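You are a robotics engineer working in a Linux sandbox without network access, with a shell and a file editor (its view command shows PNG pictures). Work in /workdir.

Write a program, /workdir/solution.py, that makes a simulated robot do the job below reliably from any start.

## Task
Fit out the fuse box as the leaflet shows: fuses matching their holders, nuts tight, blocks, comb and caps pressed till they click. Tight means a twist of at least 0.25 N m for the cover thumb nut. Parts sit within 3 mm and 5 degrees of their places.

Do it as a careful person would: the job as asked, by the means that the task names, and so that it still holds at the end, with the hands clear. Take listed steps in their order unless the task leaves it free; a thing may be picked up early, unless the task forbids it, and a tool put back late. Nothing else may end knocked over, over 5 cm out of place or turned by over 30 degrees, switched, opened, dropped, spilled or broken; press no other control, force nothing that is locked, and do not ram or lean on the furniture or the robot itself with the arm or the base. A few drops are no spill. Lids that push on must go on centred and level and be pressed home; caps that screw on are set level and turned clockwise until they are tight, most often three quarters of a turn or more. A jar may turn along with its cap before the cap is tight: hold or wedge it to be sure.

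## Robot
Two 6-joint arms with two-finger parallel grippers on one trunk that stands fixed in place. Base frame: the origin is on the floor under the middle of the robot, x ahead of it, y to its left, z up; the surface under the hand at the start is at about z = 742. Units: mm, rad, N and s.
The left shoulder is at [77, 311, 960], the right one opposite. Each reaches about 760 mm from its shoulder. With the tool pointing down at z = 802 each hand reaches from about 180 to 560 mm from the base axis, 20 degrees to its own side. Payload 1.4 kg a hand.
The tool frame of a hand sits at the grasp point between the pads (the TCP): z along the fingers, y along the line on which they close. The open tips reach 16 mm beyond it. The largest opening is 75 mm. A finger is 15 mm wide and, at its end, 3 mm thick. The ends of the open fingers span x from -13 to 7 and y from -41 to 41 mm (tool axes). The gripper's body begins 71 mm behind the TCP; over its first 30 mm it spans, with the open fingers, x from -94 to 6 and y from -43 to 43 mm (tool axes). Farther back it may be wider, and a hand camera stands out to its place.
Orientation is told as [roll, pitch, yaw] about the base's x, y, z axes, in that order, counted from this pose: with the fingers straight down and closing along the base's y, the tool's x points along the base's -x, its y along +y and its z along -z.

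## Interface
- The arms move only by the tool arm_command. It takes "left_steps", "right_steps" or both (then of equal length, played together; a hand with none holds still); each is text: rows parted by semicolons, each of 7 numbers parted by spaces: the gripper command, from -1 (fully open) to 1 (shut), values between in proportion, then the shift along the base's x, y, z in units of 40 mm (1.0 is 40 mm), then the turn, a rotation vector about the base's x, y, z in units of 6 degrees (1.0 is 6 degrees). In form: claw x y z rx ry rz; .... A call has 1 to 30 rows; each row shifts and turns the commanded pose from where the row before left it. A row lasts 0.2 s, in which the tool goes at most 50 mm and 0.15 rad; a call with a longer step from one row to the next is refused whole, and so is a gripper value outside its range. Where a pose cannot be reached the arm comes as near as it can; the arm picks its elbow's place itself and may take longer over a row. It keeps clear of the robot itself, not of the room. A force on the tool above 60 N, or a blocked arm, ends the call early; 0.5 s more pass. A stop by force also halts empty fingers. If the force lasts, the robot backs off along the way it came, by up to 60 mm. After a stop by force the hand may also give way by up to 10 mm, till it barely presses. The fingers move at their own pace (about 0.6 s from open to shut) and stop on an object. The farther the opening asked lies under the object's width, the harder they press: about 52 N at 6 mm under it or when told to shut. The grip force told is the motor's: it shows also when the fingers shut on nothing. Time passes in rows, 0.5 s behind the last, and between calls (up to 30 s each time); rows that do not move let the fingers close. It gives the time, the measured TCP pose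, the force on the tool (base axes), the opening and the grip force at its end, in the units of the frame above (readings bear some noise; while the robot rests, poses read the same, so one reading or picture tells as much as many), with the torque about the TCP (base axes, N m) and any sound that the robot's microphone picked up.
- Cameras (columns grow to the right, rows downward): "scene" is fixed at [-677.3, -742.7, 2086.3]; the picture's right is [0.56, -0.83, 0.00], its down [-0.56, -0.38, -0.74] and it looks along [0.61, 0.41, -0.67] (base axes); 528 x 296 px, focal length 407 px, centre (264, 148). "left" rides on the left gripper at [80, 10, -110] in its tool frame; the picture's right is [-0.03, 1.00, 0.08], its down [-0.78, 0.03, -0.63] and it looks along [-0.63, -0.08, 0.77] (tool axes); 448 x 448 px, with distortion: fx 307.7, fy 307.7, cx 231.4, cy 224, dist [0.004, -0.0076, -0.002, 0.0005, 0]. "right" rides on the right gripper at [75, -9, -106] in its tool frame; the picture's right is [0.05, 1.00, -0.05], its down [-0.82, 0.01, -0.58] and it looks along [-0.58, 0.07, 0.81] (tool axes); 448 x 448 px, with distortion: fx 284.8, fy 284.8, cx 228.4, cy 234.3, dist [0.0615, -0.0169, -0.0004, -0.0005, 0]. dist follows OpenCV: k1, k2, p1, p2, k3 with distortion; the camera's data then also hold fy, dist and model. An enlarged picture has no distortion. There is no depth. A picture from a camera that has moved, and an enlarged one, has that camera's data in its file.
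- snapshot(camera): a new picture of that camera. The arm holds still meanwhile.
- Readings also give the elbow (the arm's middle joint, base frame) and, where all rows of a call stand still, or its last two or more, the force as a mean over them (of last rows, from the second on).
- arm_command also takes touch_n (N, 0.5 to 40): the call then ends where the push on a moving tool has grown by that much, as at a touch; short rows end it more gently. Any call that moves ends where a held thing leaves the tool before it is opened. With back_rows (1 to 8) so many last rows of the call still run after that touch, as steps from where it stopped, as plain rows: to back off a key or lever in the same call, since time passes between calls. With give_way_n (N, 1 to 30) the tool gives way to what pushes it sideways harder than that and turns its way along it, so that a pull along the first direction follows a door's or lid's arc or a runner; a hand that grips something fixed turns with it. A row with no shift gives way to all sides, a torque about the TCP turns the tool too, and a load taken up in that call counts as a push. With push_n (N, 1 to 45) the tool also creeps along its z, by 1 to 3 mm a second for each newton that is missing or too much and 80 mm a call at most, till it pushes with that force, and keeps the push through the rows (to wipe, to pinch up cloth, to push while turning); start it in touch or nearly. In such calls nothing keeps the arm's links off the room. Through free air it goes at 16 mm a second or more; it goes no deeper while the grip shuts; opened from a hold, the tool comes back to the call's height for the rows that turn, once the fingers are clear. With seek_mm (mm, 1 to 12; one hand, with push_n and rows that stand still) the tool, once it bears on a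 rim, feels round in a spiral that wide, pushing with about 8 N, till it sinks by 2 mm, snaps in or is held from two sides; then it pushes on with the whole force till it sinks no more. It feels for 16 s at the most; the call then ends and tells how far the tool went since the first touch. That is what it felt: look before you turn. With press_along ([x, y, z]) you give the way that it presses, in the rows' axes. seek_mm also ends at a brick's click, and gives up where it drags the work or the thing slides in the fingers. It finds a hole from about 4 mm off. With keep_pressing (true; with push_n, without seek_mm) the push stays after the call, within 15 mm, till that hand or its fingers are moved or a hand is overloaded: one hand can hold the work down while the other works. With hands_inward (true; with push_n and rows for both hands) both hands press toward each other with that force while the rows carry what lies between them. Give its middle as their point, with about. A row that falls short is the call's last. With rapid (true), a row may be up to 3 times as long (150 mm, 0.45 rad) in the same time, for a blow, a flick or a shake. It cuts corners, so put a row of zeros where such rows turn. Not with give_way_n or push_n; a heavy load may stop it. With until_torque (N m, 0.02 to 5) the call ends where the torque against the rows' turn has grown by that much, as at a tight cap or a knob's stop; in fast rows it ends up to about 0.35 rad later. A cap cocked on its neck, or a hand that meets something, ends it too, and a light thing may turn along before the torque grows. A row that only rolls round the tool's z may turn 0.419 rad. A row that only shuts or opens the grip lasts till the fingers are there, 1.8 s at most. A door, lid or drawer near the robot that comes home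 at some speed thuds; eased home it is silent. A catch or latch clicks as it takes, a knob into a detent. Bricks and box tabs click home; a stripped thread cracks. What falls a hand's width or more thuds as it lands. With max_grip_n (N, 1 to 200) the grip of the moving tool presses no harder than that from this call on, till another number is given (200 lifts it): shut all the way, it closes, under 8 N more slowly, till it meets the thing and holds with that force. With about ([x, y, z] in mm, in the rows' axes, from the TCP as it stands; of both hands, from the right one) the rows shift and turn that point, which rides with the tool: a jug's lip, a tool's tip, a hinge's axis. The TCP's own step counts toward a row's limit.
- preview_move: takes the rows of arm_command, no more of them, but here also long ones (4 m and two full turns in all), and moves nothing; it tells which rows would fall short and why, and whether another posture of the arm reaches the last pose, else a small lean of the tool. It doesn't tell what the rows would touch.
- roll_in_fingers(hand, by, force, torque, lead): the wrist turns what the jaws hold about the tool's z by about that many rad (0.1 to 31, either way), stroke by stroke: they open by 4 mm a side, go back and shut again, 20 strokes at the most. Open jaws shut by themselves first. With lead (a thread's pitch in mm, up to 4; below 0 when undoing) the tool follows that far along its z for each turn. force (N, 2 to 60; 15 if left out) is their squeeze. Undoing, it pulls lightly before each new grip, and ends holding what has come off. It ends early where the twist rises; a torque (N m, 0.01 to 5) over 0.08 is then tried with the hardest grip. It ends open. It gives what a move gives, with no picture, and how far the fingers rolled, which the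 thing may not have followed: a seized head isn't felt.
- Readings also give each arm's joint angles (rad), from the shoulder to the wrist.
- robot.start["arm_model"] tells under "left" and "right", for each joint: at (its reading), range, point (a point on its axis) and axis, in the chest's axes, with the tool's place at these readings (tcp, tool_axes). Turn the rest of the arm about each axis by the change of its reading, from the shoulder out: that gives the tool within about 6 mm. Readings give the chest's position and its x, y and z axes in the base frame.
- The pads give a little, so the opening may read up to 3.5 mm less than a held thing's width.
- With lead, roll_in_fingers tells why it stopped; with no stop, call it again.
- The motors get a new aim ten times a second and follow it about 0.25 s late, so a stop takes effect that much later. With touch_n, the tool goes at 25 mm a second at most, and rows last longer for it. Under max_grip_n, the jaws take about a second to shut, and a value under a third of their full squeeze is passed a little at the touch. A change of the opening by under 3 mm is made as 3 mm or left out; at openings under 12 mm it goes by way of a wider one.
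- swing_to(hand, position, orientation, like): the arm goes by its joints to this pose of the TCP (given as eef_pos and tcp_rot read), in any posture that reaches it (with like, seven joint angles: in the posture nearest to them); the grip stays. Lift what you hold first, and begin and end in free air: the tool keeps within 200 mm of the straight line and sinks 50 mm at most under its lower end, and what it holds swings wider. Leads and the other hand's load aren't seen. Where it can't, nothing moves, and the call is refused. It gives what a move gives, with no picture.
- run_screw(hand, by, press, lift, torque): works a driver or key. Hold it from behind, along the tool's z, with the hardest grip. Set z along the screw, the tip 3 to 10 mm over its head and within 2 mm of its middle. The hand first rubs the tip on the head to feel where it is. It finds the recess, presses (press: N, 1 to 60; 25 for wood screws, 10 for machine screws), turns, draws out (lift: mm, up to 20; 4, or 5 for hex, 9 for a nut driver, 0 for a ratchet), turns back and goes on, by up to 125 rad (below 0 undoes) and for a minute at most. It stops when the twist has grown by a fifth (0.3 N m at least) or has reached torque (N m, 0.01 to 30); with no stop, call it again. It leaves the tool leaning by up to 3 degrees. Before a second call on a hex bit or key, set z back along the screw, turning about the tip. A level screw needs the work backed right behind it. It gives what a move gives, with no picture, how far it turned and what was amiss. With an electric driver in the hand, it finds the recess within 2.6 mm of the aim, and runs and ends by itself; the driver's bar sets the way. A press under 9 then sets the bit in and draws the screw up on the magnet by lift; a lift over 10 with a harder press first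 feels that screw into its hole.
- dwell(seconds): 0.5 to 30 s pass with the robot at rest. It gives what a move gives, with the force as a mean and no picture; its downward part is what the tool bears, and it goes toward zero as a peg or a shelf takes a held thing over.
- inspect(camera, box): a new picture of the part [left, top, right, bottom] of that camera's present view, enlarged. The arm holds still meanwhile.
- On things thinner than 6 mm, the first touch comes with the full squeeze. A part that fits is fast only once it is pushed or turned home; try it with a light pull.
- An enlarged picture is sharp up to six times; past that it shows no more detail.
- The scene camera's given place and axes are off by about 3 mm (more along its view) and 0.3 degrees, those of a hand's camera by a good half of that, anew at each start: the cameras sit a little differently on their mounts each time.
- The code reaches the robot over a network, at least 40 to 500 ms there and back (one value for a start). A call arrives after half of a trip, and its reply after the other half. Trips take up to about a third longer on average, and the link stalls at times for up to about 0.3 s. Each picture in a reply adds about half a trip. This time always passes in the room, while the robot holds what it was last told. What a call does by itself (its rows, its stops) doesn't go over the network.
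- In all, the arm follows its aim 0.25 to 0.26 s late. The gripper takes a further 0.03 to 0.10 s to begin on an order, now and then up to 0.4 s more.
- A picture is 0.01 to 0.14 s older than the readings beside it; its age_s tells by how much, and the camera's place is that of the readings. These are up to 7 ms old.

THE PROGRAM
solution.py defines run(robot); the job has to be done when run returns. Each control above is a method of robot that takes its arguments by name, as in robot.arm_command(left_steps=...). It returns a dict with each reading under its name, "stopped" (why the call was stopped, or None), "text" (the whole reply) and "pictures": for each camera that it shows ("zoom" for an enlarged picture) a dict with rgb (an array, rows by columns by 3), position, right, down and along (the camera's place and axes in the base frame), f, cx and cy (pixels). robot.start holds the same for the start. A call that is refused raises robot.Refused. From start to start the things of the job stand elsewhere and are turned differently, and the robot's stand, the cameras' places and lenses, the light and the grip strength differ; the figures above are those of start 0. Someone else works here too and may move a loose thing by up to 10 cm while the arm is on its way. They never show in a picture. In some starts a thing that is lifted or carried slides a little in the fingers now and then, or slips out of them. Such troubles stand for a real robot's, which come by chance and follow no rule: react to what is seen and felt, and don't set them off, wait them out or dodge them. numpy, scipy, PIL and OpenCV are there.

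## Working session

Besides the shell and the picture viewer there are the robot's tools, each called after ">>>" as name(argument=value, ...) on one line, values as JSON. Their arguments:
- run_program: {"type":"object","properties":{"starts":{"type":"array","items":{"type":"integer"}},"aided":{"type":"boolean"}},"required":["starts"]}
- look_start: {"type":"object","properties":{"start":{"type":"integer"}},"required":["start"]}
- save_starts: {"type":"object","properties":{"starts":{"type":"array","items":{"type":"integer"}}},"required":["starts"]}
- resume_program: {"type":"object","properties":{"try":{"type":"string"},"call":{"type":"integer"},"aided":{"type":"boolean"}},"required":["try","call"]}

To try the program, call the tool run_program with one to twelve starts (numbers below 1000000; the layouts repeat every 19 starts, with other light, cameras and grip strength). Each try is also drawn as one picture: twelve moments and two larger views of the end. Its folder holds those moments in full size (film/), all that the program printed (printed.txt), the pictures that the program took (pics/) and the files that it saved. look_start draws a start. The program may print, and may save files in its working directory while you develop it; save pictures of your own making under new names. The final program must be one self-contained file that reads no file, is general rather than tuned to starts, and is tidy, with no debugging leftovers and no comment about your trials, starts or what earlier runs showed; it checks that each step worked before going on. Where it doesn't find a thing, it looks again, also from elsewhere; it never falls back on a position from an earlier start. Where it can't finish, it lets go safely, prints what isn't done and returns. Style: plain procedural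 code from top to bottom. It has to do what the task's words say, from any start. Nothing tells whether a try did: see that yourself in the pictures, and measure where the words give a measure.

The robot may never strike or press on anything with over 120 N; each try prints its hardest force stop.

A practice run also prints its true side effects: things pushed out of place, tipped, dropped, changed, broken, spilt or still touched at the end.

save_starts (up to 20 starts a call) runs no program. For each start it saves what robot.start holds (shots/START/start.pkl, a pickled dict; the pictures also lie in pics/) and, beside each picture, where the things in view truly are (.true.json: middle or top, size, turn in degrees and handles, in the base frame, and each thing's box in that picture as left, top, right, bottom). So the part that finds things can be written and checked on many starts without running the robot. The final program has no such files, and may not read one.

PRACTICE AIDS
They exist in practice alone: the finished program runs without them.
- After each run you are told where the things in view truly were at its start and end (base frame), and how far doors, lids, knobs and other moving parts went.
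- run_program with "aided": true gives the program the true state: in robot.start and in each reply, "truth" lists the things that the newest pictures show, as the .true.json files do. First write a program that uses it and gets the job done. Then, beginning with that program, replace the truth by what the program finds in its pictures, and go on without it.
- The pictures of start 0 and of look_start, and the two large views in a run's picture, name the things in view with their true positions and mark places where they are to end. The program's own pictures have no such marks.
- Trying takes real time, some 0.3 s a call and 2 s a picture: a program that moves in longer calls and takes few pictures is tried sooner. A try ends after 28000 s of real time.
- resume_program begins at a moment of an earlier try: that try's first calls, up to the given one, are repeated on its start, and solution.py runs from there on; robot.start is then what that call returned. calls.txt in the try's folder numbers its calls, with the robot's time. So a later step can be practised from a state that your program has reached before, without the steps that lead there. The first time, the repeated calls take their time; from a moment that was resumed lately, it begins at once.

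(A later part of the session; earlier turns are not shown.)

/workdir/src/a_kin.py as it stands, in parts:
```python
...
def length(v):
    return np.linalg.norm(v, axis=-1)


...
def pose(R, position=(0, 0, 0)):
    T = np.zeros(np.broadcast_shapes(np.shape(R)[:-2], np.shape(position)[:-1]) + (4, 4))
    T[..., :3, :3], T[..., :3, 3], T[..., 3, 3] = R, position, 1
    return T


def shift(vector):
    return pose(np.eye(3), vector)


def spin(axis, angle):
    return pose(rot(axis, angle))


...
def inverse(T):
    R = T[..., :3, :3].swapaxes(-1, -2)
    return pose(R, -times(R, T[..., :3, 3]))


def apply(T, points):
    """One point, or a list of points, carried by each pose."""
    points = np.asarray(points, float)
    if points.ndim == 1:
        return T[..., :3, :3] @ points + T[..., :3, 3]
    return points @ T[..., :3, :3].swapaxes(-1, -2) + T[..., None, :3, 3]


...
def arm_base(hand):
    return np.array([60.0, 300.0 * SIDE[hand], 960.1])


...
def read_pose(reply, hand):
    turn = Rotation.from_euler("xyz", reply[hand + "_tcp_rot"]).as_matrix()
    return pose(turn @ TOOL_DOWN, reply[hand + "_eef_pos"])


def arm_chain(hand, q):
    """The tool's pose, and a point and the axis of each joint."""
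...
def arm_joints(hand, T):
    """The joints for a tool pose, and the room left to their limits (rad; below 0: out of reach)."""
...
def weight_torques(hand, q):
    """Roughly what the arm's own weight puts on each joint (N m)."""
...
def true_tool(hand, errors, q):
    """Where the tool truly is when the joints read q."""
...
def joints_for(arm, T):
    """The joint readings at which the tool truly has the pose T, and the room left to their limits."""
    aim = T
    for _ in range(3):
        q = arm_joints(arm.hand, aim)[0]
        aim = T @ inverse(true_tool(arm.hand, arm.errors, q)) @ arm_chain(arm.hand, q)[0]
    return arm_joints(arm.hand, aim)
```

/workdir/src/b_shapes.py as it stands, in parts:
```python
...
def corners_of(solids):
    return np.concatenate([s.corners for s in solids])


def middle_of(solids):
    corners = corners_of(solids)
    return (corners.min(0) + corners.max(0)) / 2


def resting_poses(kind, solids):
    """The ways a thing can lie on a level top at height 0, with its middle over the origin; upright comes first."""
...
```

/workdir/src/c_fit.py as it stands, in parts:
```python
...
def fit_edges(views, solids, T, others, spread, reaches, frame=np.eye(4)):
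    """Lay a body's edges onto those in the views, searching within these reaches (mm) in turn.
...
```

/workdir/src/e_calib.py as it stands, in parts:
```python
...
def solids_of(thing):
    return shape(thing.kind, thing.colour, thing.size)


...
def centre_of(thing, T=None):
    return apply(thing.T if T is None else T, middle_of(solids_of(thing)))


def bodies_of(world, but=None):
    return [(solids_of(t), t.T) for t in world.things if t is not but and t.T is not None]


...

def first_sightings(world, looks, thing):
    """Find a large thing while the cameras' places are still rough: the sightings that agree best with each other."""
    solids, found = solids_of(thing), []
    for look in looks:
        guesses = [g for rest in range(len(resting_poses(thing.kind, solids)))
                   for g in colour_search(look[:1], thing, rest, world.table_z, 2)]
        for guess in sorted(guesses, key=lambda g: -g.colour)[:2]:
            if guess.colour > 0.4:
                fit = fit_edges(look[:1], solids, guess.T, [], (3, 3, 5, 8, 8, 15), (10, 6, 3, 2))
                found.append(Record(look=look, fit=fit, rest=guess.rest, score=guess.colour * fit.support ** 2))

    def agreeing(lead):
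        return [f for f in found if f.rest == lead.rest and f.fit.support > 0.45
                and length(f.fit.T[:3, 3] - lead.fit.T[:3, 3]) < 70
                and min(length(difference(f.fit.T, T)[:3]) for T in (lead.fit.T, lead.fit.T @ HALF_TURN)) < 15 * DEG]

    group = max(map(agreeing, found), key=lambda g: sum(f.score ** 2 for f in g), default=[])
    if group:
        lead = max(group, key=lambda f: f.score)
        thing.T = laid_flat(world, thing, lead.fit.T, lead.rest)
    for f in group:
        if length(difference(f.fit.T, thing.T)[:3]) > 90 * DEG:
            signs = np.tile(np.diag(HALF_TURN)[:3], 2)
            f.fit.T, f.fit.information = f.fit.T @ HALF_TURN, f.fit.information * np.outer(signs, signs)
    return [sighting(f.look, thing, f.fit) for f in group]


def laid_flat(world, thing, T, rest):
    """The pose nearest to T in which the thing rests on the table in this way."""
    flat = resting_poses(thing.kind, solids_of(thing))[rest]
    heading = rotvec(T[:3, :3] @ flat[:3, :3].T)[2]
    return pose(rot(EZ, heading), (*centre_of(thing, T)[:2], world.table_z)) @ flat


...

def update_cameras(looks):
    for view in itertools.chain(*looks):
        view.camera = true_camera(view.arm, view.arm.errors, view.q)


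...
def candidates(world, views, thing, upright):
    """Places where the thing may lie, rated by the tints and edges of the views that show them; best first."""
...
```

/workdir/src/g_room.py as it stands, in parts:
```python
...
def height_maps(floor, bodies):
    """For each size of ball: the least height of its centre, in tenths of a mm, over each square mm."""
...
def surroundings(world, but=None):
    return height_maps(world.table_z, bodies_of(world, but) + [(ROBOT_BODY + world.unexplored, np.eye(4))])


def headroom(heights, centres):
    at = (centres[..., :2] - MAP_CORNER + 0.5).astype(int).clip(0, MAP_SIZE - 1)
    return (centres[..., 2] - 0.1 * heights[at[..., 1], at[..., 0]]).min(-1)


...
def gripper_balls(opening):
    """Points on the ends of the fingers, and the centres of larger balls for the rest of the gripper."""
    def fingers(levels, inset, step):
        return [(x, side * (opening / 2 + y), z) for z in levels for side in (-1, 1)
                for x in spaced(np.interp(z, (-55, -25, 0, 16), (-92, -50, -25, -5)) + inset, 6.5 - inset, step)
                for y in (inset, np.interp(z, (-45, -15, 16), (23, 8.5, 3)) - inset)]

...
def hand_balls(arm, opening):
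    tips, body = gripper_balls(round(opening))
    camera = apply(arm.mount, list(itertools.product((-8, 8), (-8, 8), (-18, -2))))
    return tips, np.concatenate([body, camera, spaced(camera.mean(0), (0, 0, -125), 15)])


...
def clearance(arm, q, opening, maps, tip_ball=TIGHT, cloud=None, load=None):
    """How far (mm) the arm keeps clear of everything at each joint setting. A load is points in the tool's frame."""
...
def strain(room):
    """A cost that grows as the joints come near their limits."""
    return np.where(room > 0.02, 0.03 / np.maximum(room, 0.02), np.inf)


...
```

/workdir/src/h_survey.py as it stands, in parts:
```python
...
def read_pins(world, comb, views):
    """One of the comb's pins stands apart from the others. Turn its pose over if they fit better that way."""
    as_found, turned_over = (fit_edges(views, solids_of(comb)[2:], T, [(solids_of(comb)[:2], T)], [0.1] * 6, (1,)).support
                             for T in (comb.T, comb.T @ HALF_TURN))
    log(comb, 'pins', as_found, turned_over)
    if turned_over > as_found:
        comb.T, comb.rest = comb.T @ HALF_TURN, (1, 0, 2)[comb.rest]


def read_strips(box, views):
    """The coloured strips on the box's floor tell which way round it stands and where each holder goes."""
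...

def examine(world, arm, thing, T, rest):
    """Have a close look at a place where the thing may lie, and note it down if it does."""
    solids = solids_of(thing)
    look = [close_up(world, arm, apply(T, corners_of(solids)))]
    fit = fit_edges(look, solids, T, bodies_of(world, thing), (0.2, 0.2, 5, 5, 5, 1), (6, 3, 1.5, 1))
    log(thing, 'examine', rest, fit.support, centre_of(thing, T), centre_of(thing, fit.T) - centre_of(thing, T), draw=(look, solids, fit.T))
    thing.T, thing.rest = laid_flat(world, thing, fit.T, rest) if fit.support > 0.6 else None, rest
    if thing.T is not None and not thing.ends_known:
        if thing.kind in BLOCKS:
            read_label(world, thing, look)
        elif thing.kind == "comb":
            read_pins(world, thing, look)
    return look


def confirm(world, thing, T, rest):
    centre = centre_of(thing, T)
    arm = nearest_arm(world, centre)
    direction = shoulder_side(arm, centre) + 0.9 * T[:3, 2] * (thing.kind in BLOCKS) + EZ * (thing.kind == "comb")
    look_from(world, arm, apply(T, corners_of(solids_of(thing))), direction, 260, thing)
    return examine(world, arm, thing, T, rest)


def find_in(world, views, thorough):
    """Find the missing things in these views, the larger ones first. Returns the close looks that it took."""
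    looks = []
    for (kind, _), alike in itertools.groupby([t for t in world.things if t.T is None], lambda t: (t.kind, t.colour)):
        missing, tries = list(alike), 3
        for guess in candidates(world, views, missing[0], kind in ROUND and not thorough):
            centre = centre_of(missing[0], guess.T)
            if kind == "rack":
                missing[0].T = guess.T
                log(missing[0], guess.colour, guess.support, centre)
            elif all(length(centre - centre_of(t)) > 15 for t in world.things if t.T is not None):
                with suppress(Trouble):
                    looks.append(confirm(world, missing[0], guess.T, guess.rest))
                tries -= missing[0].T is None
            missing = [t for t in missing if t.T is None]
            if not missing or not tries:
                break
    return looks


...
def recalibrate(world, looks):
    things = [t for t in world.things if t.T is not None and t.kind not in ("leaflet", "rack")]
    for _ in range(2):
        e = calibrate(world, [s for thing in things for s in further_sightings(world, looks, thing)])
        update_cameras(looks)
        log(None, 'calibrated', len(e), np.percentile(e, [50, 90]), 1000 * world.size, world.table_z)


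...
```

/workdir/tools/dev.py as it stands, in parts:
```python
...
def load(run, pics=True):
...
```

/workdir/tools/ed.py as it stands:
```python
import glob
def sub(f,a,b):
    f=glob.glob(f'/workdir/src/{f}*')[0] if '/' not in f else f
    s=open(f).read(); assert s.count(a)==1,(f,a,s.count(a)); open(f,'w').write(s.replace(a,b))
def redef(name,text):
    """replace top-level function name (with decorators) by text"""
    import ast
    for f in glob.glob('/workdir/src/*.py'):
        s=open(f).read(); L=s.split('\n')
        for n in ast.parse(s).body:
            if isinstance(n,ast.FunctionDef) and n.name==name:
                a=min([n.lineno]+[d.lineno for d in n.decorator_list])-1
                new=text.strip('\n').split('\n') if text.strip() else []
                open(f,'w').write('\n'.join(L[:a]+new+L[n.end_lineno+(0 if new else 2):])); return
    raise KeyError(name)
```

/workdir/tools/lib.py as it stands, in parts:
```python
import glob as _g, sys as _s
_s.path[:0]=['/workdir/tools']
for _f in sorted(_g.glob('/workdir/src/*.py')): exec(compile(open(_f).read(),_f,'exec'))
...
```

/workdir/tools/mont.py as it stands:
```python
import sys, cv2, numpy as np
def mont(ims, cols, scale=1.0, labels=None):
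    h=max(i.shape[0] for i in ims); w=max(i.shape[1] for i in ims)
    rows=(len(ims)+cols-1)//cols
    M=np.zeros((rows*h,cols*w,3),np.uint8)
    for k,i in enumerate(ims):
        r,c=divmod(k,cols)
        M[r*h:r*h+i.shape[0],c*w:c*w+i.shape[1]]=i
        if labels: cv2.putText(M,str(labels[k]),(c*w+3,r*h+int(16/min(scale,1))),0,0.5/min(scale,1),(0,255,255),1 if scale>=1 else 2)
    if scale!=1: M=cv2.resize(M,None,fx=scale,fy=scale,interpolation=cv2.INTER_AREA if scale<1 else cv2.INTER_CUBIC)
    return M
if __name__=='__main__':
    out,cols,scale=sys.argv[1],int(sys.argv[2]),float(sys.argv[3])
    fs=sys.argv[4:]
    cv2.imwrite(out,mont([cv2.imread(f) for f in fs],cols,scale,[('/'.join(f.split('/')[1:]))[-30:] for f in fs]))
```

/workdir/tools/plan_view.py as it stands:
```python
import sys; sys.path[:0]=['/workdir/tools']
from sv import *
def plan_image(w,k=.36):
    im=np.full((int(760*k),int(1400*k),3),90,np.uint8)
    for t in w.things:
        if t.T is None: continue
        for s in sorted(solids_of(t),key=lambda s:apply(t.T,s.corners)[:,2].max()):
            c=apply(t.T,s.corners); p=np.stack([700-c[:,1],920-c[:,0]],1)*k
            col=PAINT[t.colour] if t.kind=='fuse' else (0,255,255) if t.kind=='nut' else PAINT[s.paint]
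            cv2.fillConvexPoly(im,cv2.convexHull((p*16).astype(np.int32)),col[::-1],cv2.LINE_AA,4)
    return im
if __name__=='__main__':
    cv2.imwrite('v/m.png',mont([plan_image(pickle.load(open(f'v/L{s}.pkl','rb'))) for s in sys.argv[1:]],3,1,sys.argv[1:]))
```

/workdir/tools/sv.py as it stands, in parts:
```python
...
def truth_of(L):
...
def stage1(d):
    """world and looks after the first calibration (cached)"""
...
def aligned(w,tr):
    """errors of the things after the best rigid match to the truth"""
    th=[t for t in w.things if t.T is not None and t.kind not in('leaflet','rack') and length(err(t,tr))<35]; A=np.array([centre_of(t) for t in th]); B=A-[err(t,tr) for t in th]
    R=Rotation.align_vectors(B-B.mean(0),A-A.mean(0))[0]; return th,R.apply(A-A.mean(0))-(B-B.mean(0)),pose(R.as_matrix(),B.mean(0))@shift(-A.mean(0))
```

View /workdir/v/m.png

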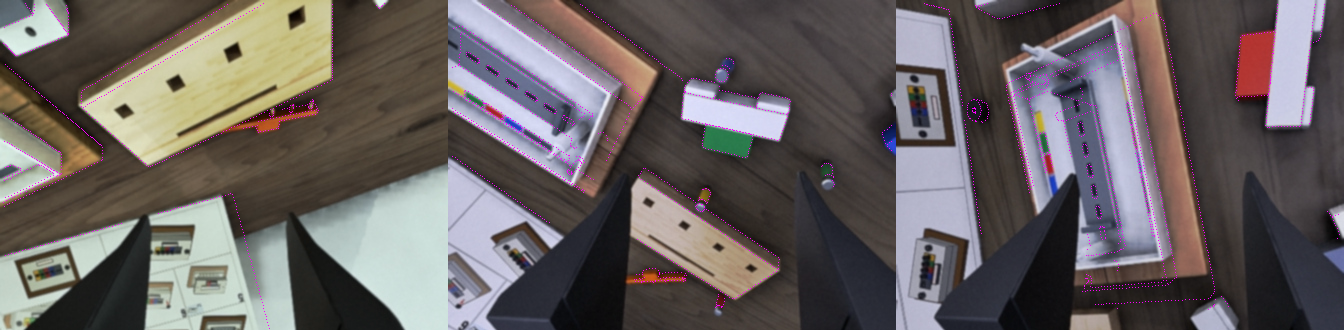

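```bash
cd /workdir && cat > /tmp/e.py <<'E'
import sys; sys.path[:0]=['/workdir/tools']
from ed import *
sub('e_','''(10, 6, 3, 2))
''','''(10, 6, 3, 2))
                if thing.kind == "box":
                    fit = fit_along_rail(look[:1], thing, fit.T, [], (3, 3, 3, 4, 4, 8))
''')
sub('e_','''def first_sightings(''','''def fit_along_rail(views, box, T, others, spread):
    """The rail's holes repeat, so a fit of the box may be a hole off: try to both sides."""
    return max((fit_edges(views, solids_of(box), T @ shift(20 * k * box.size * EX), others, spread, (5, 2))
                for k in (0, -1, 1)), key=lambda fit: fit.support)


def first_sightings(''')
sub('h_','''    update_cameras(looks)
    recalibrate(world, looks)
''','''    update_cameras(looks)
    box.T = fit_along_rail(views[::3], box, box.T, bodies_of(world, box), (0.01, 0.01, 2, 5, 5, 0.01)).T
    recalibrate(world, looks)
''')
E
python /tmp/e.py; rm runs/020_*/stage1.pkl
cat > tools/mkw.py <<'E'
import sys; sys.path[:0]=['/workdir/tools']
from sv import *
import lib; lib.SURVEY_SPOTS=lib.SURVEY_SPOTS[:12]
for s in map(int,sys.argv[1:]):
    d=f'runs/020_start{s}'; w,V=stage1(d); tr=truth_of(load(d,False))
    for _,al in itertools.groupby([t for t in w.things if t.T is None],lambda t:(t.kind,t.colour)):
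        al=list(al); t=al[0]; f=[]
        for g in candidates(w,V,t,t.kind in ROUND):
            if all(length(centre_of(t,g.T)-centre_of(t,h.T))>15 for h in f): f.append(g)
        for a,g in zip(al,f): a.T=laid_flat(w,a,g.T,g.rest); a.rest=g.rest
    read_strips(w.box,V); th,E,X=aligned(w,tr); print(s,w.size,length(E).round(0))
    w.unexplored=[]; pickle.dump(w,open(f'v/L{s-190}.pkl','wb'))
E
(python tools/mkw.py 190 191 192 193 194 > /tmp/a.txt 2>&1 & python tools/mkw.py 195 196 197 198 199 > /tmp/b.txt 2>&1; wait); cat /tmp/a.txt /tmp/b.txt
```

```text
 box ('blue', 'red', 'green', 'yellow') [89, 94, 174] 
190 1.0383 [2. 1. 1. 1. 1. 1. 1. 0. 2. 1. 2. 1. 2. 2. 1. 1.]
 box ('blue', 'red', 'green', 'yellow') [114, 117, 219] 
191 1.0699 [1. 1. 1. 2. 9. 1. 2. 3. 2. 2. 2. 1. 1. 2. 1. 1.]
 box ('blue', 'red', 'green', 'yellow') [75, 84, 144] 
192 1.0118 [1. 1. 1. 0. 0. 1. 1. 1. 1. 1. 2. 1. 1. 1. 1. 1. 2.]
 box ('blue', 'red', 'green', 'yellow') [72, 81, 136] 
193 1.0239 [1. 1. 3. 1. 1. 0. 1. 1. 1. 0. 0. 0. 2. 2. 1. 1. 1. 0.]
 box ('blue', 'red', 'green', 'yellow') [82, 92, 162] 
194 0.9601 [1. 0. 2. 1. 2. 1. 1. 1. 1. 0. 1. 2. 1. 1. 0. 1.]
 box ('blue', 'red', 'green', 'yellow') [97, 102, 188] 
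195 0.9815 [2. 0. 1. 2. 1. 1. 3. 2. 1. 0. 0. 1. 1. 1. 1. 3.]
 box ('blue', 'red', 'green', 'yellow') [76, 78, 149] 
196 0.9955 [0. 1. 1. 1. 2. 0. 1. 0. 2. 1. 2. 0. 0. 1. 4. 0.]
 box ('blue', 'red', 'green', 'yellow') [114, 120, 222] 
197 0.9399 [1. 1. 1. 1. 1. 1. 1. 2. 1. 1. 1. 1. 1. 0. 1. 2. 1. 1.]
 box ('blue', 'red', 'green', 'yellow') [141, 143, 270] 
198 0.9416 [1. 1. 1. 1. 1. 1. 1. 1. 1. 1. 1. 1. 1. 1. 0. 1.]
 box ('blue', 'red', 'green', 'yellow') [81, 91, 153] 
199 1.0514 [2. 1. 1. 1. 1. 2. 1. 1. 1. 1. 0. 1. 1. 0. 3.]
```

```bash
cd /workdir && cat > src/i_plan.py <<'E'


# ---------------------------------------------------------------------------
# Planning: which hand takes a part, by which grip, and where it is put down or handed over on the way
# ---------------------------------------------------------------------------
PAD_Z = 10.0
BLOCK_Z = 24.5
# How far a part goes straight down onto its seat, and how far the hand may lean there (degrees)
STRAIGHT = {"isolator": 20, "holder": 20, "comb": 10, "cover": 20, "nut": 16, "fuse": 27, "cap": 16}
MOST_LEAN = {"isolator": 32, "holder": 32, "comb": 42, "cover": 52, "nut": 42, "fuse": 52, "cap": 42}


def seat_of(world, thing, place):
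    """The pose in the box's frame of a part in this slot (from the isolator's, which is 0) or on this side."""
    x = SLOT_EDGES[place:place + 2].mean() if thing.kind != "nut" else STUD_X * place
    return shift(world.size * np.array({
        "comb": (4.1, TERMINAL_Y, BLOCK_Z + SHOULDER_Z - 8.6), "cover": (0, 0, RIM_Z), "nut": (x, 0, RIM_Z + COVER_Z),
        "fuse": (x, 0, BLOCK_Z + SHOULDER_Z), "cap": (x, 0, BLOCK_Z + NOSE_Z)}.get(thing.kind, (x, 0, BLOCK_Z))))


@functools.lru_cache(None)
def grips_of(kind, size):
    """The ways to hold a kind of thing: the tool's pose in the thing's frame, the width held, and a cost."""
    half = 17.8 if kind == "isolator" else 10.8
    pinches = {
        "cover": [((x, -45.85, 40), EY, 14.9, abs(x) / 50) for x in (0, -25, 25)]
                 + [((x, 0, 27), EX, 39.2, 1) for x in (-82.4, 82.4)] + [((0, 42.45, 27), EY, 39.2, 1)],
        "comb": [((0, y, 21.5), EX, 24, abs(y) / 3) for y in (0, -3, 3)] + [((0, 0, 22.5), EY, 9.6, 0)]
                + [((x, y, 11.55), EZ, 5.9, 1) for x in (-33.6, 36) for y in (-3.5, 3.5)],
        "fuse": [((x, 0, 33), EY, 10, abs(x) / 7) for x in (0, -3.5, 3.5)],
        "cap": [((0, 0, 14), EY, 18.8, 0)], "nut": [((0, 0, 11), EY, 24.6, 0)],
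    }.get(kind, [((x, 0, 44), EY, 44, abs(x) / 20) for x in (0, -4, 4)]
          + [((0, y, z), EX, 2 * half, 1) for y, z in ((0, 40), (-30, 18), (30, 18))]
          + [((0, y, 14.9), EZ, SHOULDER_Z, 1) for y in (-35, 35)])
    angles, grips = np.arange(0, 360, 7.5) * DEG, []
    for point, axis, width, cost in pinches:
        for y in (axis, -axis):
            z = rot(axis, angles) @ np.roll(axis, 1)
            frames = pose(np.stack([np.cross(y, z), y + 0 * z, z], -1), size * np.array(point) - PAD_Z * z)
            grips += [(T, size * width, cost) for T in frames]
    return Record(**dict(zip(("T", "width", "cost"), map(np.array, zip(*grips)))))


def alike_poses(thing, T):
    """Groups of poses that a round thing's symmetry makes the same as T; those in a group differ only in heading."""
    if thing.kind not in ROUND:
        return [T[None]]
    end_over_end = shift(2 * middle_of(solids_of(thing)) * EZ) @ spin(EY, math.pi)
    if abs(T[2, 2]) > 0.5:
        return [T @ spin(EZ, np.arange(0, 180, 15) * DEG)]
    return [T[None], (T @ end_over_end)[None]][:1 + (thing.kind == "fuse")]


def grip_costs(world, thing, poses, maps, straight=12, spare=12):
    """What each grip of each arm costs (endless if it can't be had) at poses that differ only in heading and place."""
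    grips = grips_of(thing.kind, thing.size)
    costs = np.full((len(poses), 2, len(grips.T)), np.inf)
    alone = height_maps(world.table_z, [(solids_of(thing), poses[0])])
    lean = np.arccos(-(poses[0] @ grips.T)[:, 2, 2].clip(-1, 1))
    level = (np.abs((poses[0] @ grips.T)[:, 2, 1]) < 0.1) & (lean < 70 * DEG)
    for (k, arm), width in itertools.product(enumerate(world.arms), np.unique(grips.width[level])):
        which = np.flatnonzero(level & (grips.width == width))
        tips, body = (apply(poses[0] @ grips.T[which], balls) for balls in hand_balls(arm, width + spare))
        which = which[(headroom(alone[TIGHT], tips) > 0) & (headroom(alone[HAND_BALL], body) > 0)]
        rows, columns = np.nonzero(arm_joints(arm.hand, poses[:, None] @ grips.T[which])[1] > -0.1)
        if len(rows):
            T = poses[rows] @ grips.T[which[columns]]
            q, room = joints_for(arm, T)
            room = np.minimum(room, arm_joints(arm.hand, shift(straight * EZ) @ arm_chain(arm.hand, q)[0])[1])
            cramped = clearance(arm, q, width + spare, maps, EASY) < 1
            cost = strain(room) + 0.5 * cramped
            cost[cramped] += np.where(clearance(arm, q[cramped], width + 7, maps) < 0, np.inf, 0)
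            cost[cramped] += 3 * (clearance(arm, q[cramped], width - 2, maps) < 0)
            costs[rows, k, which[columns]] = cost
    return costs + 0.8 * lean ** 2 + 0.3 * grips.cost


def seat_costs(world, thing, seat):
    """The poses on a seat, and the costs of the grips there."""
    poses, grips = alike_poses(thing, world.box.T @ seat)[0], grips_of(thing.kind, thing.size)
    costs = grip_costs(world, thing, poses, surroundings(world, thing), STRAIGHT[thing.kind], 7)
    lean = np.arccos(-grips.T[:, 2, 2].clip(-1, 1)) / (MOST_LEAN[thing.kind] * DEG)
    return poses, costs + np.where((lean < 1) & (grips.cost < 1), 1.5 * lean ** 2, np.inf)
E
cat > tools/t_seat.py <<'E'
import sys; sys.path[:0]=['/workdir/tools']
from sv import *
import copy
def jobs(w):
    K=lambda k:[t for t in w.things if t.kind==k]
    return [(K('isolator')[0],0)]+[(t,k+1) for k,t in enumerate(K('holder'))]+[(K('comb')[0],0),(K('cover')[0],0)]+list(zip(K('nut'),(-1,1)))+[(t,k+1) for k,t in enumerate(K('fuse'))]+[(t,k+1) for k,t in enumerate(K('cap'))]
def best(t,P,c):
    if not np.isfinite(c.min()): return '---'
    p,a,g=np.unravel_index(c.argmin(),c.shape); T=P[p]@grips_of(t.kind,t.size).T[g]
    return f"{'LR'[a]}{np.arccos(min(1,-T[2,2]))/DEG:.0f}:{c.min():.0f}"
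if __name__=='__main__':
  for s in sys.argv[1:]:
    for pull in (0,45):
        w=pickle.load(open(f'v/L{s}.pkl','rb')); w.box.T=shift(-pull*EX)@w.box.T; out=[]; o2=[]; t0=time.process_time()
        for t,pl in jobs(w):
            seat=seat_of(w,t,pl); out.append(best(t,*seat_costs(w,t,seat)))
            if pull: P=alike_poses(t,t.T)[0]; o2.append(best(t,P,grip_costs(w,t,P,surroundings(w,t))))
            t.T=w.box.T@seat
        print(s,w.box.T[:2,3].round(),' '.join(out))
    print('   picks',' '.join(o2),round(time.process_time()-t0))
E
python tools/t_seat.py 0 1 2 3 4 5 6 7 8 9
```

```text
0 [541. -47.] L23:1 R15:1 R7:1 R7:0 R7:0 --- R15:0 L15:0 R0:0 R22:1 R15:1 R7:0 R7:0 R22:1 R15:1 R7:0 R7:0
0 [496. -47.] L8:1 R15:1 R7:0 R15:1 R7:0 R22:1 R7:0 L0:0 R0:0 R7:0 R0:0 R0:0 R0:0 R0:0 R0:0 R0:0 R0:0
   picks L0:0 L0:0 L0:0 L30:0 L0:0 --- R0:0 R0:0 R0:0 L0:0 L0:0 L0:0 L0:0 --- R0:0 R0:0 R0:0 2
1 [518.  83.] L0:0 L8:0 L8:0 L15:1 L23:1 L23:2 L0:0 L0:0 L15:0 L0:0 L0:0 L7:0 L15:0 L0:0 L0:0 L15:0 L23:1
1 [473.  83.] L0:0 L0:0 L0:0 L0:0 L8:0 L8:1 L0:0 L0:0 R0:0 L0:0 L0:0 L0:0 L8:0 L0:0 L0:0 L0:0 L0:0
   picks L0:0 L0:0 L0:0 L0:0 L30:1 --- R0:0 R0:0 L30:0 L8:0 L0:0 L0:0 L0:0 L38:1 R0:0 R0:0 R30:0 1
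2 [514. 118.] L0:0 L0:0 L0:0 L8:0 L8:0 L8:1 L0:0 L0:0 L7:0 L0:0 L0:0 L0:0 L0:0 L0:0 L0:0 L0:0 L15:0
2 [469. 118.] L0:0 L0:0 L0:0 L0:0 L0:0 L0:1 L0:0 L0:0 L0:0 L0:0 L0:0 L0:0 L0:0 L0:0 L0:0 L0:0 L0:0
   picks L0:0 L0:0 L0:0 L38:1 L0:0 --- R0:0 R0:0 R38:0 L0:0 L0:0 L0:0 L0:0 L30:0 R45:1 R0:0 L0:0 1
3 [598. 128.] L15:1 L15:4 --- --- --- --- L7:0 L15:0 L30:2 L22:2 L22:5 L22:1 L30:2 L22:1 L30:1 L37:2 L37:2
3 [553. 128.] L0:0 L15:1 L15:1 L22:1 L22:1 --- L7:0 L0:0 L22:1 L0:0 L7:0 L7:0 L7:1 L0:0 L15:1 L22:1 L7:1
   picks L0:0 L22:0 L22:0 L0:0 --- L0:0 R8:0 R0:0 R8:0 L0:0 --- L0:0 L0:0 L52:1 --- R0:0 --- 1
4 [575. -40.] --- --- R30:2 R30:2 R15:1 --- R15:1 L30:1 R7:0 --- --- --- R8:1 R30:1 R30:1 R30:1 R22:1
4 [530. -40.] R30:2 R22:1 R22:1 R22:1 R22:1 --- R15:0 L23:1 R0:0 R15:1 R7:1 R0:0 R0:0 R15:0 R7:0 R0:0 R0:0
   picks R0:0 L22:0 L0:0 L15:0 --- L0:0 R0:0 R0:0 R0:0 L0:0 --- L23:0 L0:0 R0:0 R0:0 R0:0 R23:0 1
5 [595.  23.] --- --- --- --- --- --- L23:1 L23:1 R30:1 --- --- --- --- L38:2 --- --- R38:2
5 [550.  23.] L8:0 L30:3 L15:5 R22:2 R15:1 --- L8:0 L8:0 R7:0 L23:4 L23:2 R22:2 R15:1 L23:1 L30:1 R30:1 R15:1
   picks L15:0 R8:0 L7:0 L15:0 L0:0 --- R30:1 R0:0 R45:1 --- L45:1 L0:0 L0:0 R0:0 R0:0 R0:0 R0:0 1
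6 [551.  56.] L0:0 L23:1 L30:2 R30:2 R22:2 --- L15:0 L0:0 R23:1 L8:0 L15:1 L23:1 R23:1 L8:0 L15:1 L15:1 L30:1
6 [506.  56.] L8:0 L8:0 L15:0 L15:1 R7:0 L23:1 L8:0 L0:0 R8:0 L0:0 L8:0 L8:0 R7:0 L0:0 L15:0 L15:0 R7:0
   picks L0:0 L0:0 L15:0 L0:0 L37:1 L0:0 R0:0 R45:1 R45:1 L45:1 L38:0 L0:0 L0:0 R0:0 R0:0 R0:0 R45:1 1
7 [500. -37.] R23:1 R30:2 R30:2 R30:2 R30:2 --- L0:0 L7:0 R0:0 R0:0 R0:0 R0:0 R0:0 R0:0 R15:0 R8:0 R8:0
7 [455. -37.] L0:0 L7:0 L15:1 L15:1 L22:1 --- L0:0 L0:0 R0:0 L0:0 R0:0 R0:0 R0:0 R0:0 R8:0 R0:0 R0:0
   picks R8:0 L8:0 L0:0 L8:0 L0:0 --- R0:0 R0:0 R0:0 L0:0 L8:0 L45:1 L52:1 R0:0 --- R0:0 R8:0 2
8 [528.  -9.] R30:2 R30:2 R30:2 R22:1 R22:1 --- L8:0 L15:1 R0:0 L15:1 R15:1 R7:1 R0:0 L15:1 R22:1 R22:1 R15:0
8 [483.  -9.] L0:0 L15:1 L23:1 R22:1 R22:1 --- L0:0 L0:0 R0:0 R0:0 R0:0 R0:0 R0:0 L8:0 L8:0 R7:0 R7:0
   picks --- L0:0 L0:0 L0:0 L0:0 L0:0 R0:0 R0:0 R0:0 L0:0 --- L38:0 L0:0 R22:1 R0:0 R0:0 R0:0 2
9 [584.  33.] L23:1 L23:5 --- --- --- --- L8:0 L22:1 R30:1 --- --- --- --- L30:1 L38:2 R37:2 R37:2
9 [539.  33.] L0:0 L23:1 R22:2 R22:1 R15:1 --- L15:0 L0:0 R15:0 L8:0 L15:1 L15:1 R15:1 L8:0 L15:0 R22:1 R22:1
   picks L0:0 L0:0 L15:0 L0:0 L23:0 --- R8:0 --- R30:0 L0:0 L45:1 L0:0 L0:0 R0:0 R0:0 R23:0 R0:0 1
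```

```bash
cd /workdir
cat > tools/t_lag.py <<'E'
import sys; sys.path[:0]=['/workdir/tools']
from sv import *
def moves(d):
    L=load(d,False); C={h:read_pose(L[0][3],h) for h in HANDS}; Q={h:arm_joints(h,C[h])[0] for h in HANDS}; out={h:[] for h in HANDS}
    for n,name,kw,r in L:
        if name!='arm_command': continue
        for h in HANDS:
            if h+'_steps' in kw:
                for row in kw[h+'_steps'].split(';'):
                    v=np.array(row.split(),float); C[h]=pose(rot(v[4:]*6*DEG)@C[h][:3,:3],C[h][:3,3]+40*v[1:4])
                q=arm_joints(h,read_pose(r,h))[0]; out[h].append((arm_joints(h,C[h])[0],q,q-Q[h])); Q[h]=q
    return {h:np.array(v) for h,v in out.items()}
if __name__=='__main__':
  for s in (190,193,195,198):
    for h,M in moves(f'runs/020_start{s}').items():
        c,q,dq=M[:,0],M[:,1],M[:,2]; tau=weight_torques(h,q); o=[]
        for j in range(6):
            ok=np.abs(dq[:,j])>.05; y=1e3*(c-q)[ok,j]; A=np.stack([np.ones(ok.sum()),tau[ok,j],np.sign(dq[ok,j])],1); wt=np.ones(len(y))
            for _ in range(5): x=np.linalg.lstsq(A*wt[:,None],y*wt,rcond=1e-3)[0]; r=y-A@x; wt=1/np.sqrt(1+(r/2)**2)
            o.append(f'{x[0]:.0f},{x[1]:.1f},{x[2]:.1f}±{1.5*np.median(np.abs(r)):.1f}')
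        print(s,h[0],len(M),' | '.join(o))
E
python tools/t_lag.py
```

```text
190 l 30 -1,0.0,0.2±2.7 | 9,-1.4,5.6±5.7 | -37,7.1,5.0±10.6 | 9,-15.3,0.8±6.9 | -1,4.2,5.1±1.6 | -2,78.8,5.4±3.5
190 r 27 1,0.0,1.6±2.3 | -11,1.5,2.8±5.7 | 15,-2.9,7.4±8.9 | 6,-5.9,7.7±4.4 | -1,2.9,5.1±1.4 | -0,-134.3,0.6±2.1
193 l 33 0,0.0,1.7±1.7 | 5,-0.6,7.5±4.4 | 44,-8.3,6.2±5.7 | -0,-1.3,1.9±5.0 | 1,-15.4,3.7±2.6 | 0,20.3,4.6±2.8
193 r 26 -1,0.0,2.2±1.3 | 8,-0.8,6.7±3.1 | -17,3.1,5.2±4.7 | 2,-3.0,4.2±2.7 | 0,-6.8,4.3±2.0 | 1,119.3,5.6±2.1
195 l 29 0,0.0,2.1±3.2 | -6,0.7,5.0±3.2 | 20,-3.5,4.7±1.9 | -6,6.2,5.6±3.6 | 2,-10.3,2.4±1.5 | -1,-22.3,7.7±5.3
195 r 28 1,0.0,0.9±2.7 | -0,0.2,6.0±4.5 | 41,-7.3,4.2±5.4 | -4,3.2,3.1±4.0 | 0,-1.6,4.0±1.7 | 1,-191.9,3.4±4.0
198 l 34 1,0.0,2.4±2.7 | 1,-0.1,5.1±3.3 | -5,1.1,4.7±3.8 | -2,-0.2,3.7±5.1 | -1,3.9,4.6±2.7 | -1,-45.4,3.4±2.3
198 r 28 1,0.0,2.8±1.6 | -0,-0.1,6.6±2.6 | -18,3.4,3.9±2.8 | -2,0.9,3.3±2.3 | -1,-4.1,4.1±2.9 | 0,31.7,3.4±3.4
```

```bash
cd /workdir && cat > /tmp/e.py <<'E'
import sys; sys.path[:0]=['/workdir/tools']
from ed import *
redef('laid_flat','''
def laid_flat(world, thing, T):
    """The pose nearest to T in which the thing rests on the table."""
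    upward = T[:3, np.abs(T[2, :3]).argmax()]
    T = pose(rot(np.cross(upward * np.sign(upward[2]), EZ)), centre_of(thing, T)) @ shift(-centre_of(thing, T)) @ T
    return shift((world.table_z - apply(T, corners_of(solids_of(thing)))[:, 2].min()) * EZ) @ T
''')
sub('e_','laid_flat(world, thing, lead.fit.T, lead.rest)','laid_flat(world, thing, lead.fit.T)')
sub('h_','def examine(world, arm, thing, T, rest):','def examine(world, arm, thing, T):')
sub('h_',"'examine', rest,","'examine',")
sub('h_','thing.T, thing.rest = laid_flat(world, thing, fit.T, rest) if fit.support > 0.6 else None, rest','thing.T = laid_flat(world, thing, fit.T) if fit.support > 0.55 else None')
sub('h_','def confirm(world, thing, T, rest):','def confirm(world, thing, T):')
sub('h_','examine(world, arm, thing, T, rest)','examine(world, arm, thing, T)')
sub('h_','guess.T, guess.rest))','guess.T))')
sub('h_','comb.T, comb.rest = comb.T @ HALF_TURN, (1, 0, 2)[comb.rest]','comb.T = comb.T @ HALF_TURN\n    comb.ends_known = abs(turned_over - as_found) > 0.2')
sub('f_','rest=0, ','')
redef('grip_costs','''
def slanted_grips(world, thing):
    """Grips with one finger lower than the other. They reach farther, but serve only to bring a thing nearer."""
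    grips, found = grips_of(thing.kind, thing.size), []
    height = np.ptp(apply(thing.T, corners_of(solids_of(thing)))[:, 2])
    for T, width in zip(thing.T @ grips.T, grips.width):
        for slant in np.array([-35, -25, -15, 15, 25, 35]) * DEG if T[2, 2] < -0.55 else ():
            slanted = T @ shift(14 * EZ) @ spin(EX, slant) @ shift(-14 * EZ)
            across = round(width + 0.5 * height * abs(slant))
            tips = apply(slanted, gripper_balls(across + 7)[0][:12])[:, 2]
            if (width + 3) * abs(slanted[2, 1]) < height - 4:
                slanted[2, 3] += world.table_z + 1.3 - tips.min()
                found.append((inverse(thing.T) @ slanted, across, 3 + 8 * abs(slant)))
    return grip_table(found)


def grip_costs(world, thing, poses, grips, maps, straight=12):
    """What each grip of each arm costs (endless if it can't be had) at poses that differ only in heading and place."""
    costs = np.full((len(poses), 2, len(grips.T)), np.inf)
    alone = height_maps(world.table_z, [(solids_of(thing), poses[0])])
    lean = np.arccos(-(poses[0] @ grips.T)[:, 2, 2].clip(-1, 1))
    for (k, arm), width in itertools.product(enumerate(world.arms), np.unique(grips.width[lean < 70 * DEG])):
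        which = np.flatnonzero((lean < 70 * DEG) & (grips.width == width))
        tips, body = (apply(poses[0] @ grips.T[which], balls) for balls in hand_balls(arm, width + 7))
        which = which[(headroom(alone[TIGHT], tips) > 0) & (headroom(alone[HAND_BALL], body) > 0)]
        rows, columns = np.nonzero(arm_joints(arm.hand, poses[:, None] @ grips.T[which])[1] > -0.1)
        if len(rows):
            q, room = joints_for(arm, poses[rows] @ grips.T[which[columns]])
            room = np.minimum(room, arm_joints(arm.hand, shift(straight * EZ) @ arm_chain(arm.hand, q)[0])[1])
            cost = strain(room)
            cramped = (clearance(arm, q, width + 12, maps, EASY) < 1) & (cost < np.inf)
            if cramped.any():
                cost[cramped] += np.where(clearance(arm, q[cramped], width + 7, maps) < 0, np.inf, 0.5)
                cost[cramped] += 3 * (clearance(arm, q[cramped], width - 2, maps) < 0)
            costs[rows, k, which[columns]] = cost
    return costs + 0.8 * lean ** 2 + 0.3 * grips.cost
''')
sub('i_','''    return Record(**dict(zip(("T", "width", "cost"), map(np.array, zip(*grips)))))''','''    return grip_table(grips)''')
sub('i_','''@functools.lru_cache(None)
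def grips_of''','''def grip_table(rows):
    return Record(T=np.reshape([row[0] for row in rows], (-1, 4, 4)), width=np.array([row[1] for row in rows]),
                  cost=np.array([row[2] for row in rows]))


@functools.lru_cache(None)
def grips_of''')
sub('i_','''grip_costs(world, thing, poses, surroundings(world, thing), STRAIGHT[thing.kind], 7)''','''grip_costs(world, thing, poses, grips, surroundings(world, thing), STRAIGHT[thing.kind])''')
sub('i_','''[((x, y, 11.55), EZ, 5.9, 1) for x in (-33.6, 36) for y in (-3.5, 3.5)]''','''[((x, y, 11.55), EZ, 5.9, 1) for x in (-36, -31, 36) for y in (-4, 4)]''')
E
python /tmp/e.py; cat >> src/i_plan.py <<'E'


def free_spots(world, thing, maps, wishes):
    """For each wished place, a spot on the table near it that has room for the thing and the fingers."""
    room = 10 * ndimage.distance_transform_edt(maps[HAND_BALL][::10, ::10] < 10 * (world.table_z + HAND_BALL + 2))
    room -= length(np.ptp(corners_of(solids_of(thing))[:, :2], axis=0)) / 2
    places = MAP_CORNER + 10 * np.stack(np.indices(room.shape)[::-1], -1)
    scores = [np.where(room > 0, np.minimum(room, 45), -1e4) - 0.2 * length(places - wish) for wish in wishes]
    return [(*places.reshape(-1, 2)[score.argmax()], world.table_z) for score in scores]


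def stations(world, thing, grips, maps, wishes):
    """Poses in which the thing can be put down, upright or as it lies, and the costs of the grips there."""
    rests = [shift(-np.append(centre_of(thing)[:2], world.table_z)) @ laid_flat(world, thing, thing.T)]
    if thing.T[2, 2] < 0.5 and thing.kind != "comb" and grips is grips_of(thing.kind, thing.size):
        rests += resting_poses(thing.kind, solids_of(thing))[:1 + (thing.T[2, 2] < -0.5)]
    places = shift(free_spots(world, thing, maps, wishes))[:, None] @ spin(EZ, np.arange(0, 360, 20) * DEG)
    groups = [places.reshape(-1, 4, 4) @ rest for rest in rests]
    return np.concatenate(groups), np.concatenate([grip_costs(world, thing, g, grips, maps, 25) for g in groups])


def handovers(world, thing, grips, to_go):
    """For each grip of each arm: the cost onward if the other hand takes the thing over, in what pose and by which grip."""
    turns = np.array(list(itertools.product(range(0, 360, 20), (-35, 0, 35), range(-90, 91, 30)))) * DEG
    poses = pose(Rotation.from_euler("ZYX", turns).as_matrix(), (380, 0, world.table_z + 190))
    T = poses[:, None] @ grips.T
    efforts = [strain(arm_joints(arm.hand, T)[1] - 0.15) + np.where(T[..., 2, 2] < -0.25, 0, np.inf)
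               + np.where(SIDE[arm.hand] * apply(T, WRIST_IN_TOOL)[..., 1] > 70, 0, np.inf) for arm in world.arms]
    costs, meetings = np.full(to_go.shape, np.inf), {}
    for k, (giver, taker) in enumerate((world.arms, world.arms[::-1])):
        for taken in np.argsort(to_go[1 - k])[:min(12, np.isfinite(to_go[1 - k]).sum())]:
            clouds = [cKDTree(apply(grips.T[taken], balls)) for balls in hand_balls(taker, grips.width[taken] + 14)]
            both = efforts[k] + efforts[1 - k][:, taken, None] + to_go[1 - k, taken] + 2
            for given in np.flatnonzero(both.min(0) < costs[k]):
                room = min(cloud.query(apply(grips.T[given], balls))[0].min() - radius - other_radius
                           for balls, radius in zip(hand_balls(giver, grips.width[given] + 10), (2, HAND_BALL))
                           for cloud, other_radius in zip(clouds, (2, HAND_BALL)))
                if room > 1 and both[:, given].min() + 6 / room < costs[k, given]:
                    costs[k, given] = both[:, given].min() + 6 / room
                    meetings[k, given] = poses[both[:, given].argmin()], taken
    return costs, meetings


def pick_costs(world, thing, grips):
    maps, groups = surroundings(world, thing), alike_poses(thing, thing.T)
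    return np.concatenate(groups), np.concatenate([grip_costs(world, thing, g, grips, maps) for g in groups])


def best_leg(world, grips, starts, picks, to_go):
    """The start of the cheapest way: its pose, arm and grip."""
    start, k, grip = np.unravel_index((picks + to_go).argmin(), picks.shape)
    return Record(start=starts[start], arm=world.arms[k], index=(k, grip), grip=grips.T[grip], width=grips.width[grip],
                  cost=(picks + to_go).min(), end=None, taken=None)


def leg_to_seat(world, thing, seat):
    """The next leg of a part's way: to its seat, to the other hand, or to a place on the table to be gripped anew."""
    grips = grips_of(thing.kind, thing.size)
    (starts, picks), (seats, mounts) = pick_costs(world, thing, grips), seat_costs(world, thing, seat)
    finish = mounts.min(0)
    leg = best_leg(world, grips, starts, picks, finish)
    if leg.cost > 2.5 + picks.min():
        places, puts = stations(world, thing, grips, surroundings(world, thing), ((290, 0), (380, 300), (380, -300)))
        handed, meetings = handovers(world, thing, grips, finish) if thing.kind == "comb" else (finish, {})
        to_go = np.minimum(finish, handed)
        for _ in range(4):
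            by_table = puts + (puts + to_go).min((1, 2), keepdims=True) + 1.5
            to_go = np.minimum(to_go, by_table.min(0))
        leg = best_leg(world, grips, starts, picks, to_go)
        if to_go[leg.index] < min(finish[leg.index], handed[leg.index]):
            leg.end = places[by_table[(..., *leg.index)].argmin()]
        elif to_go[leg.index] < finish[leg.index]:
            meeting, taken = meetings[leg.index]
            leg.taken = Record(start=meeting, grip=grips.T[taken], width=grips.width[taken])
            leg.index = 1 - leg.index[0], taken
    leg.seat = inverse(world.box.T) @ seats[mounts[(..., *leg.index)].argmin()]
    return leg


def leg_aside(world, thing, grips, keep_free):
    """A leg to a handy place on the table, where the thing should stand upright if that is easily done."""
    starts, picks = pick_costs(world, thing, grips)
    places, puts = stations(world, thing, grips, surroundings(world, thing, keep_free), ((360, 380), (360, -380)))
    puts += 2 * (places[:, 2, 2, None, None] < 0.5)
    leg = best_leg(world, grips, starts, picks, puts.min(0))
    leg.end = places[puts[(..., *leg.index)].argmin()]
    return leg
E
python - <<'E'
import sys; sys.path[:0]=['/workdir/tools']
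from ed import *
redef('surroundings','''
def surroundings(world, but=None, also=()):
    return height_maps(world.table_z, [*bodies_of(world, but), *also, (ROBOT_BODY + world.unexplored, np.eye(4))])
''')
E
cat > tools/t_seat.py <<'E'
import sys; sys.path[:0]=['/workdir/tools']
from sv import *
def jobs(w):
    K=lambda k:[t for t in w.things if t.kind==k]
    return [(K('isolator')[0],0)]+[(t,k+1) for k,t in enumerate(K('holder'))]+[(K('comb')[0],0),(K('cover')[0],0)]+list(zip(K('nut'),(-1,1)))+[(t,k+1) for k,t in enumerate(K('fuse'))]+[(t,k+1) for k,t in enumerate(K('cap'))]
def best(t,P,c,G=None):
    if not c.size or not np.isfinite(c.min()): return '---'
    p,a,g=np.unravel_index(c.argmin(),c.shape); G=G or grips_of(t.kind,t.size); T=P[p]@G.T[g]
    return f"{'LR'[a]}{np.arccos(min(1,-T[2,2]))/DEG:.0f}w{G.width[g]:.0f}:{c.min():.1f}"
if __name__=='__main__':
  for s in sys.argv[1:]:
    o=[]
    for pull in range(0,170,30):
        w=pickle.load(open(f'v/L{s}.pkl','rb')); w.box.T=w.box.T@shift(-pull*EY); C=[]; far=[]
        for t,pl in jobs(w):
            seat=seat_of(w,t,pl); P,c=seat_costs(w,t,seat); C.append(c.min())
            if t.kind=='comb': cb=best(t,P,c)
            P,c=pick_costs(w,t,grips_of(t.kind,t.size))
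            if c.min()>2: G=slanted_grips(w,t); far.append(t.kind+' '+best(t,P,c)+'/'+best(t,*pick_costs(w,t,G),G))
            t.T=w.box.T@seat
        o.append(f'{max(C):.1f}')
        if max(C)<1.5: break
    print(s,pull,w.box.T[:2,3].round(),*o,cb,'far:',*far)
E
python tools/t_seat.py 0 1 2 3 4 5 6 7 8 9
```

```text
0 30 [511. -45.] inf 1.2 R7w10:1.2 far: comb ---/L47w26:2.6
1 30 [488.  83.] 1.8 0.8 L8w10:0.8 far: comb ---/L40w8:2.5
2 0 [514. 118.] 0.8 L8w10:0.8 far: comb ---/L33w7:2.4
3 60 [538. 120.] inf inf 0.8 L7w10:0.8 far: holder ---/L41w37:3.4 cap ---/R47w22:2.9 cap ---/R38w26:3.5
4 60 [516. -29.] inf inf 1.4 R22w9:1.4 far: holder ---/--- fuse ---/R55w21:3.8
5 120 [475.  26.] inf inf inf inf 0.9 L8w9:0.9 far: holder ---/--- comb ---/--- fuse ---/--- fuse ---/--- fuse ---/---
6 60 [491.  52.] inf inf 1.4 L8w10:1.4 far:
7 150 [363.  26.] inf inf inf inf inf inf --- far: isolator ---/--- comb ---/L35w8:3.3 cap ---/---
8 150 [385.  37.] inf inf inf inf inf 0.6 L8w9:0.6 far: isolator ---/--- holder ---/L45w34:3.5 holder ---/--- fuse ---/L55w20:3.8 cap ---/---
9 90 [494.  31.] inf inf inf 0.8 L8w10:0.8 far: holder ---/R41w38:3.3 comb ---/L44w8:3.3 nut ---/--- cap ---/R35w27:6.2
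```

```bash
cd /workdir && cat > /tmp/t.py <<'E'
import sys; sys.path[:0]=['/workdir/tools']
from sv import *
w=pickle.load(open('v/L3.pkl','rb')); maps=height_maps(w.table_z,[])
for a in w.arms:
  print(a.hand,a.mount[:3,3],a.errors[:6]/DEG)
  for lean in (30,40,45,50,55,60):
    r=np.arange(550,780); R=rot(EY,-lean*DEG)@TOOL_DOWN; P=arm_base(a.hand)*(1,1,0)+np.outer(r,EX)+(w.table_z+14)*EZ
    q,room=joints_for(a,pose(R,P)@shift(-10*EZ)); k=np.flatnonzero(room>.02).max(); T=true_tool(a.hand,a.errors,q[k]); tips,body=hand_balls(a,25)
    print(lean,r[k],round(apply(T,a.mount[:3,3])[2]-w.table_z),round(headroom(maps[HAND_BALL],apply(T,body))),end=' | ')
  print()
print([(t.kind,centre_of(t)[:2].round()) for t in w.things if centre_of(t)[0]>680])
E
python /tmp/t.py; ls runs/01[4-8]*/f*.png | head -30
```

```text
left [  77.51    9.52 -107.37] [ 0.13 -0.06 -0.23  1.33 -1.2   0.73]
30 623 77 33 | 40 664 54 30 | 45 683 42 23 | 50 700 30 10 | 55 716 18 -3 | 60 730 6 -17 | 
right [  88.47   -3.84 -111.53] [ 0.06  0.06 -0.09 -1.37  1.24  1.81]
30 618 75 33 | 40 659 50 30 | 45 678 37 18 | 50 695 24 5 | 55 711 11 -10 | 60 725 -2 -24 | 
[('leaflet', array([901., 170.])), ('fuse', array([742., 147.])), ('cap', array([719., 184.])), ('cap', array([ 742., -266.])), ('cap', array([718., -66.]))]
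runs/014_start2/f01.png
runs/014_start2/f02.png
runs/014_start2/film.png
runs/015_start2/f01.png
runs/015_start2/f02.png
runs/015_start2/f03.png
runs/015_start2/f04.png
runs/015_start2/f05.png
runs/015_start2/f06.png
runs/015_start2/f07.png
runs/015_start2/f08.png
runs/015_start2/f09.png
runs/015_start2/f10.png
runs/015_start2/f11.png
runs/015_start2/f12.png
runs/015_start2/f13.png
runs/015_start2/f14.png
runs/015_start2/f15.png
runs/015_start2/film.png
runs/016_start2/film.png
runs/016_start3/film.png
runs/016_start5/film.png
runs/017_start2/film.png
runs/018_start2/f01.png
runs/018_start2/f02.png
runs/018_start2/f03.png
runs/018_start2/f04.png
runs/018_start2/f05.png
runs/018_start2/f06.png
runs/018_start2/f07.png
```

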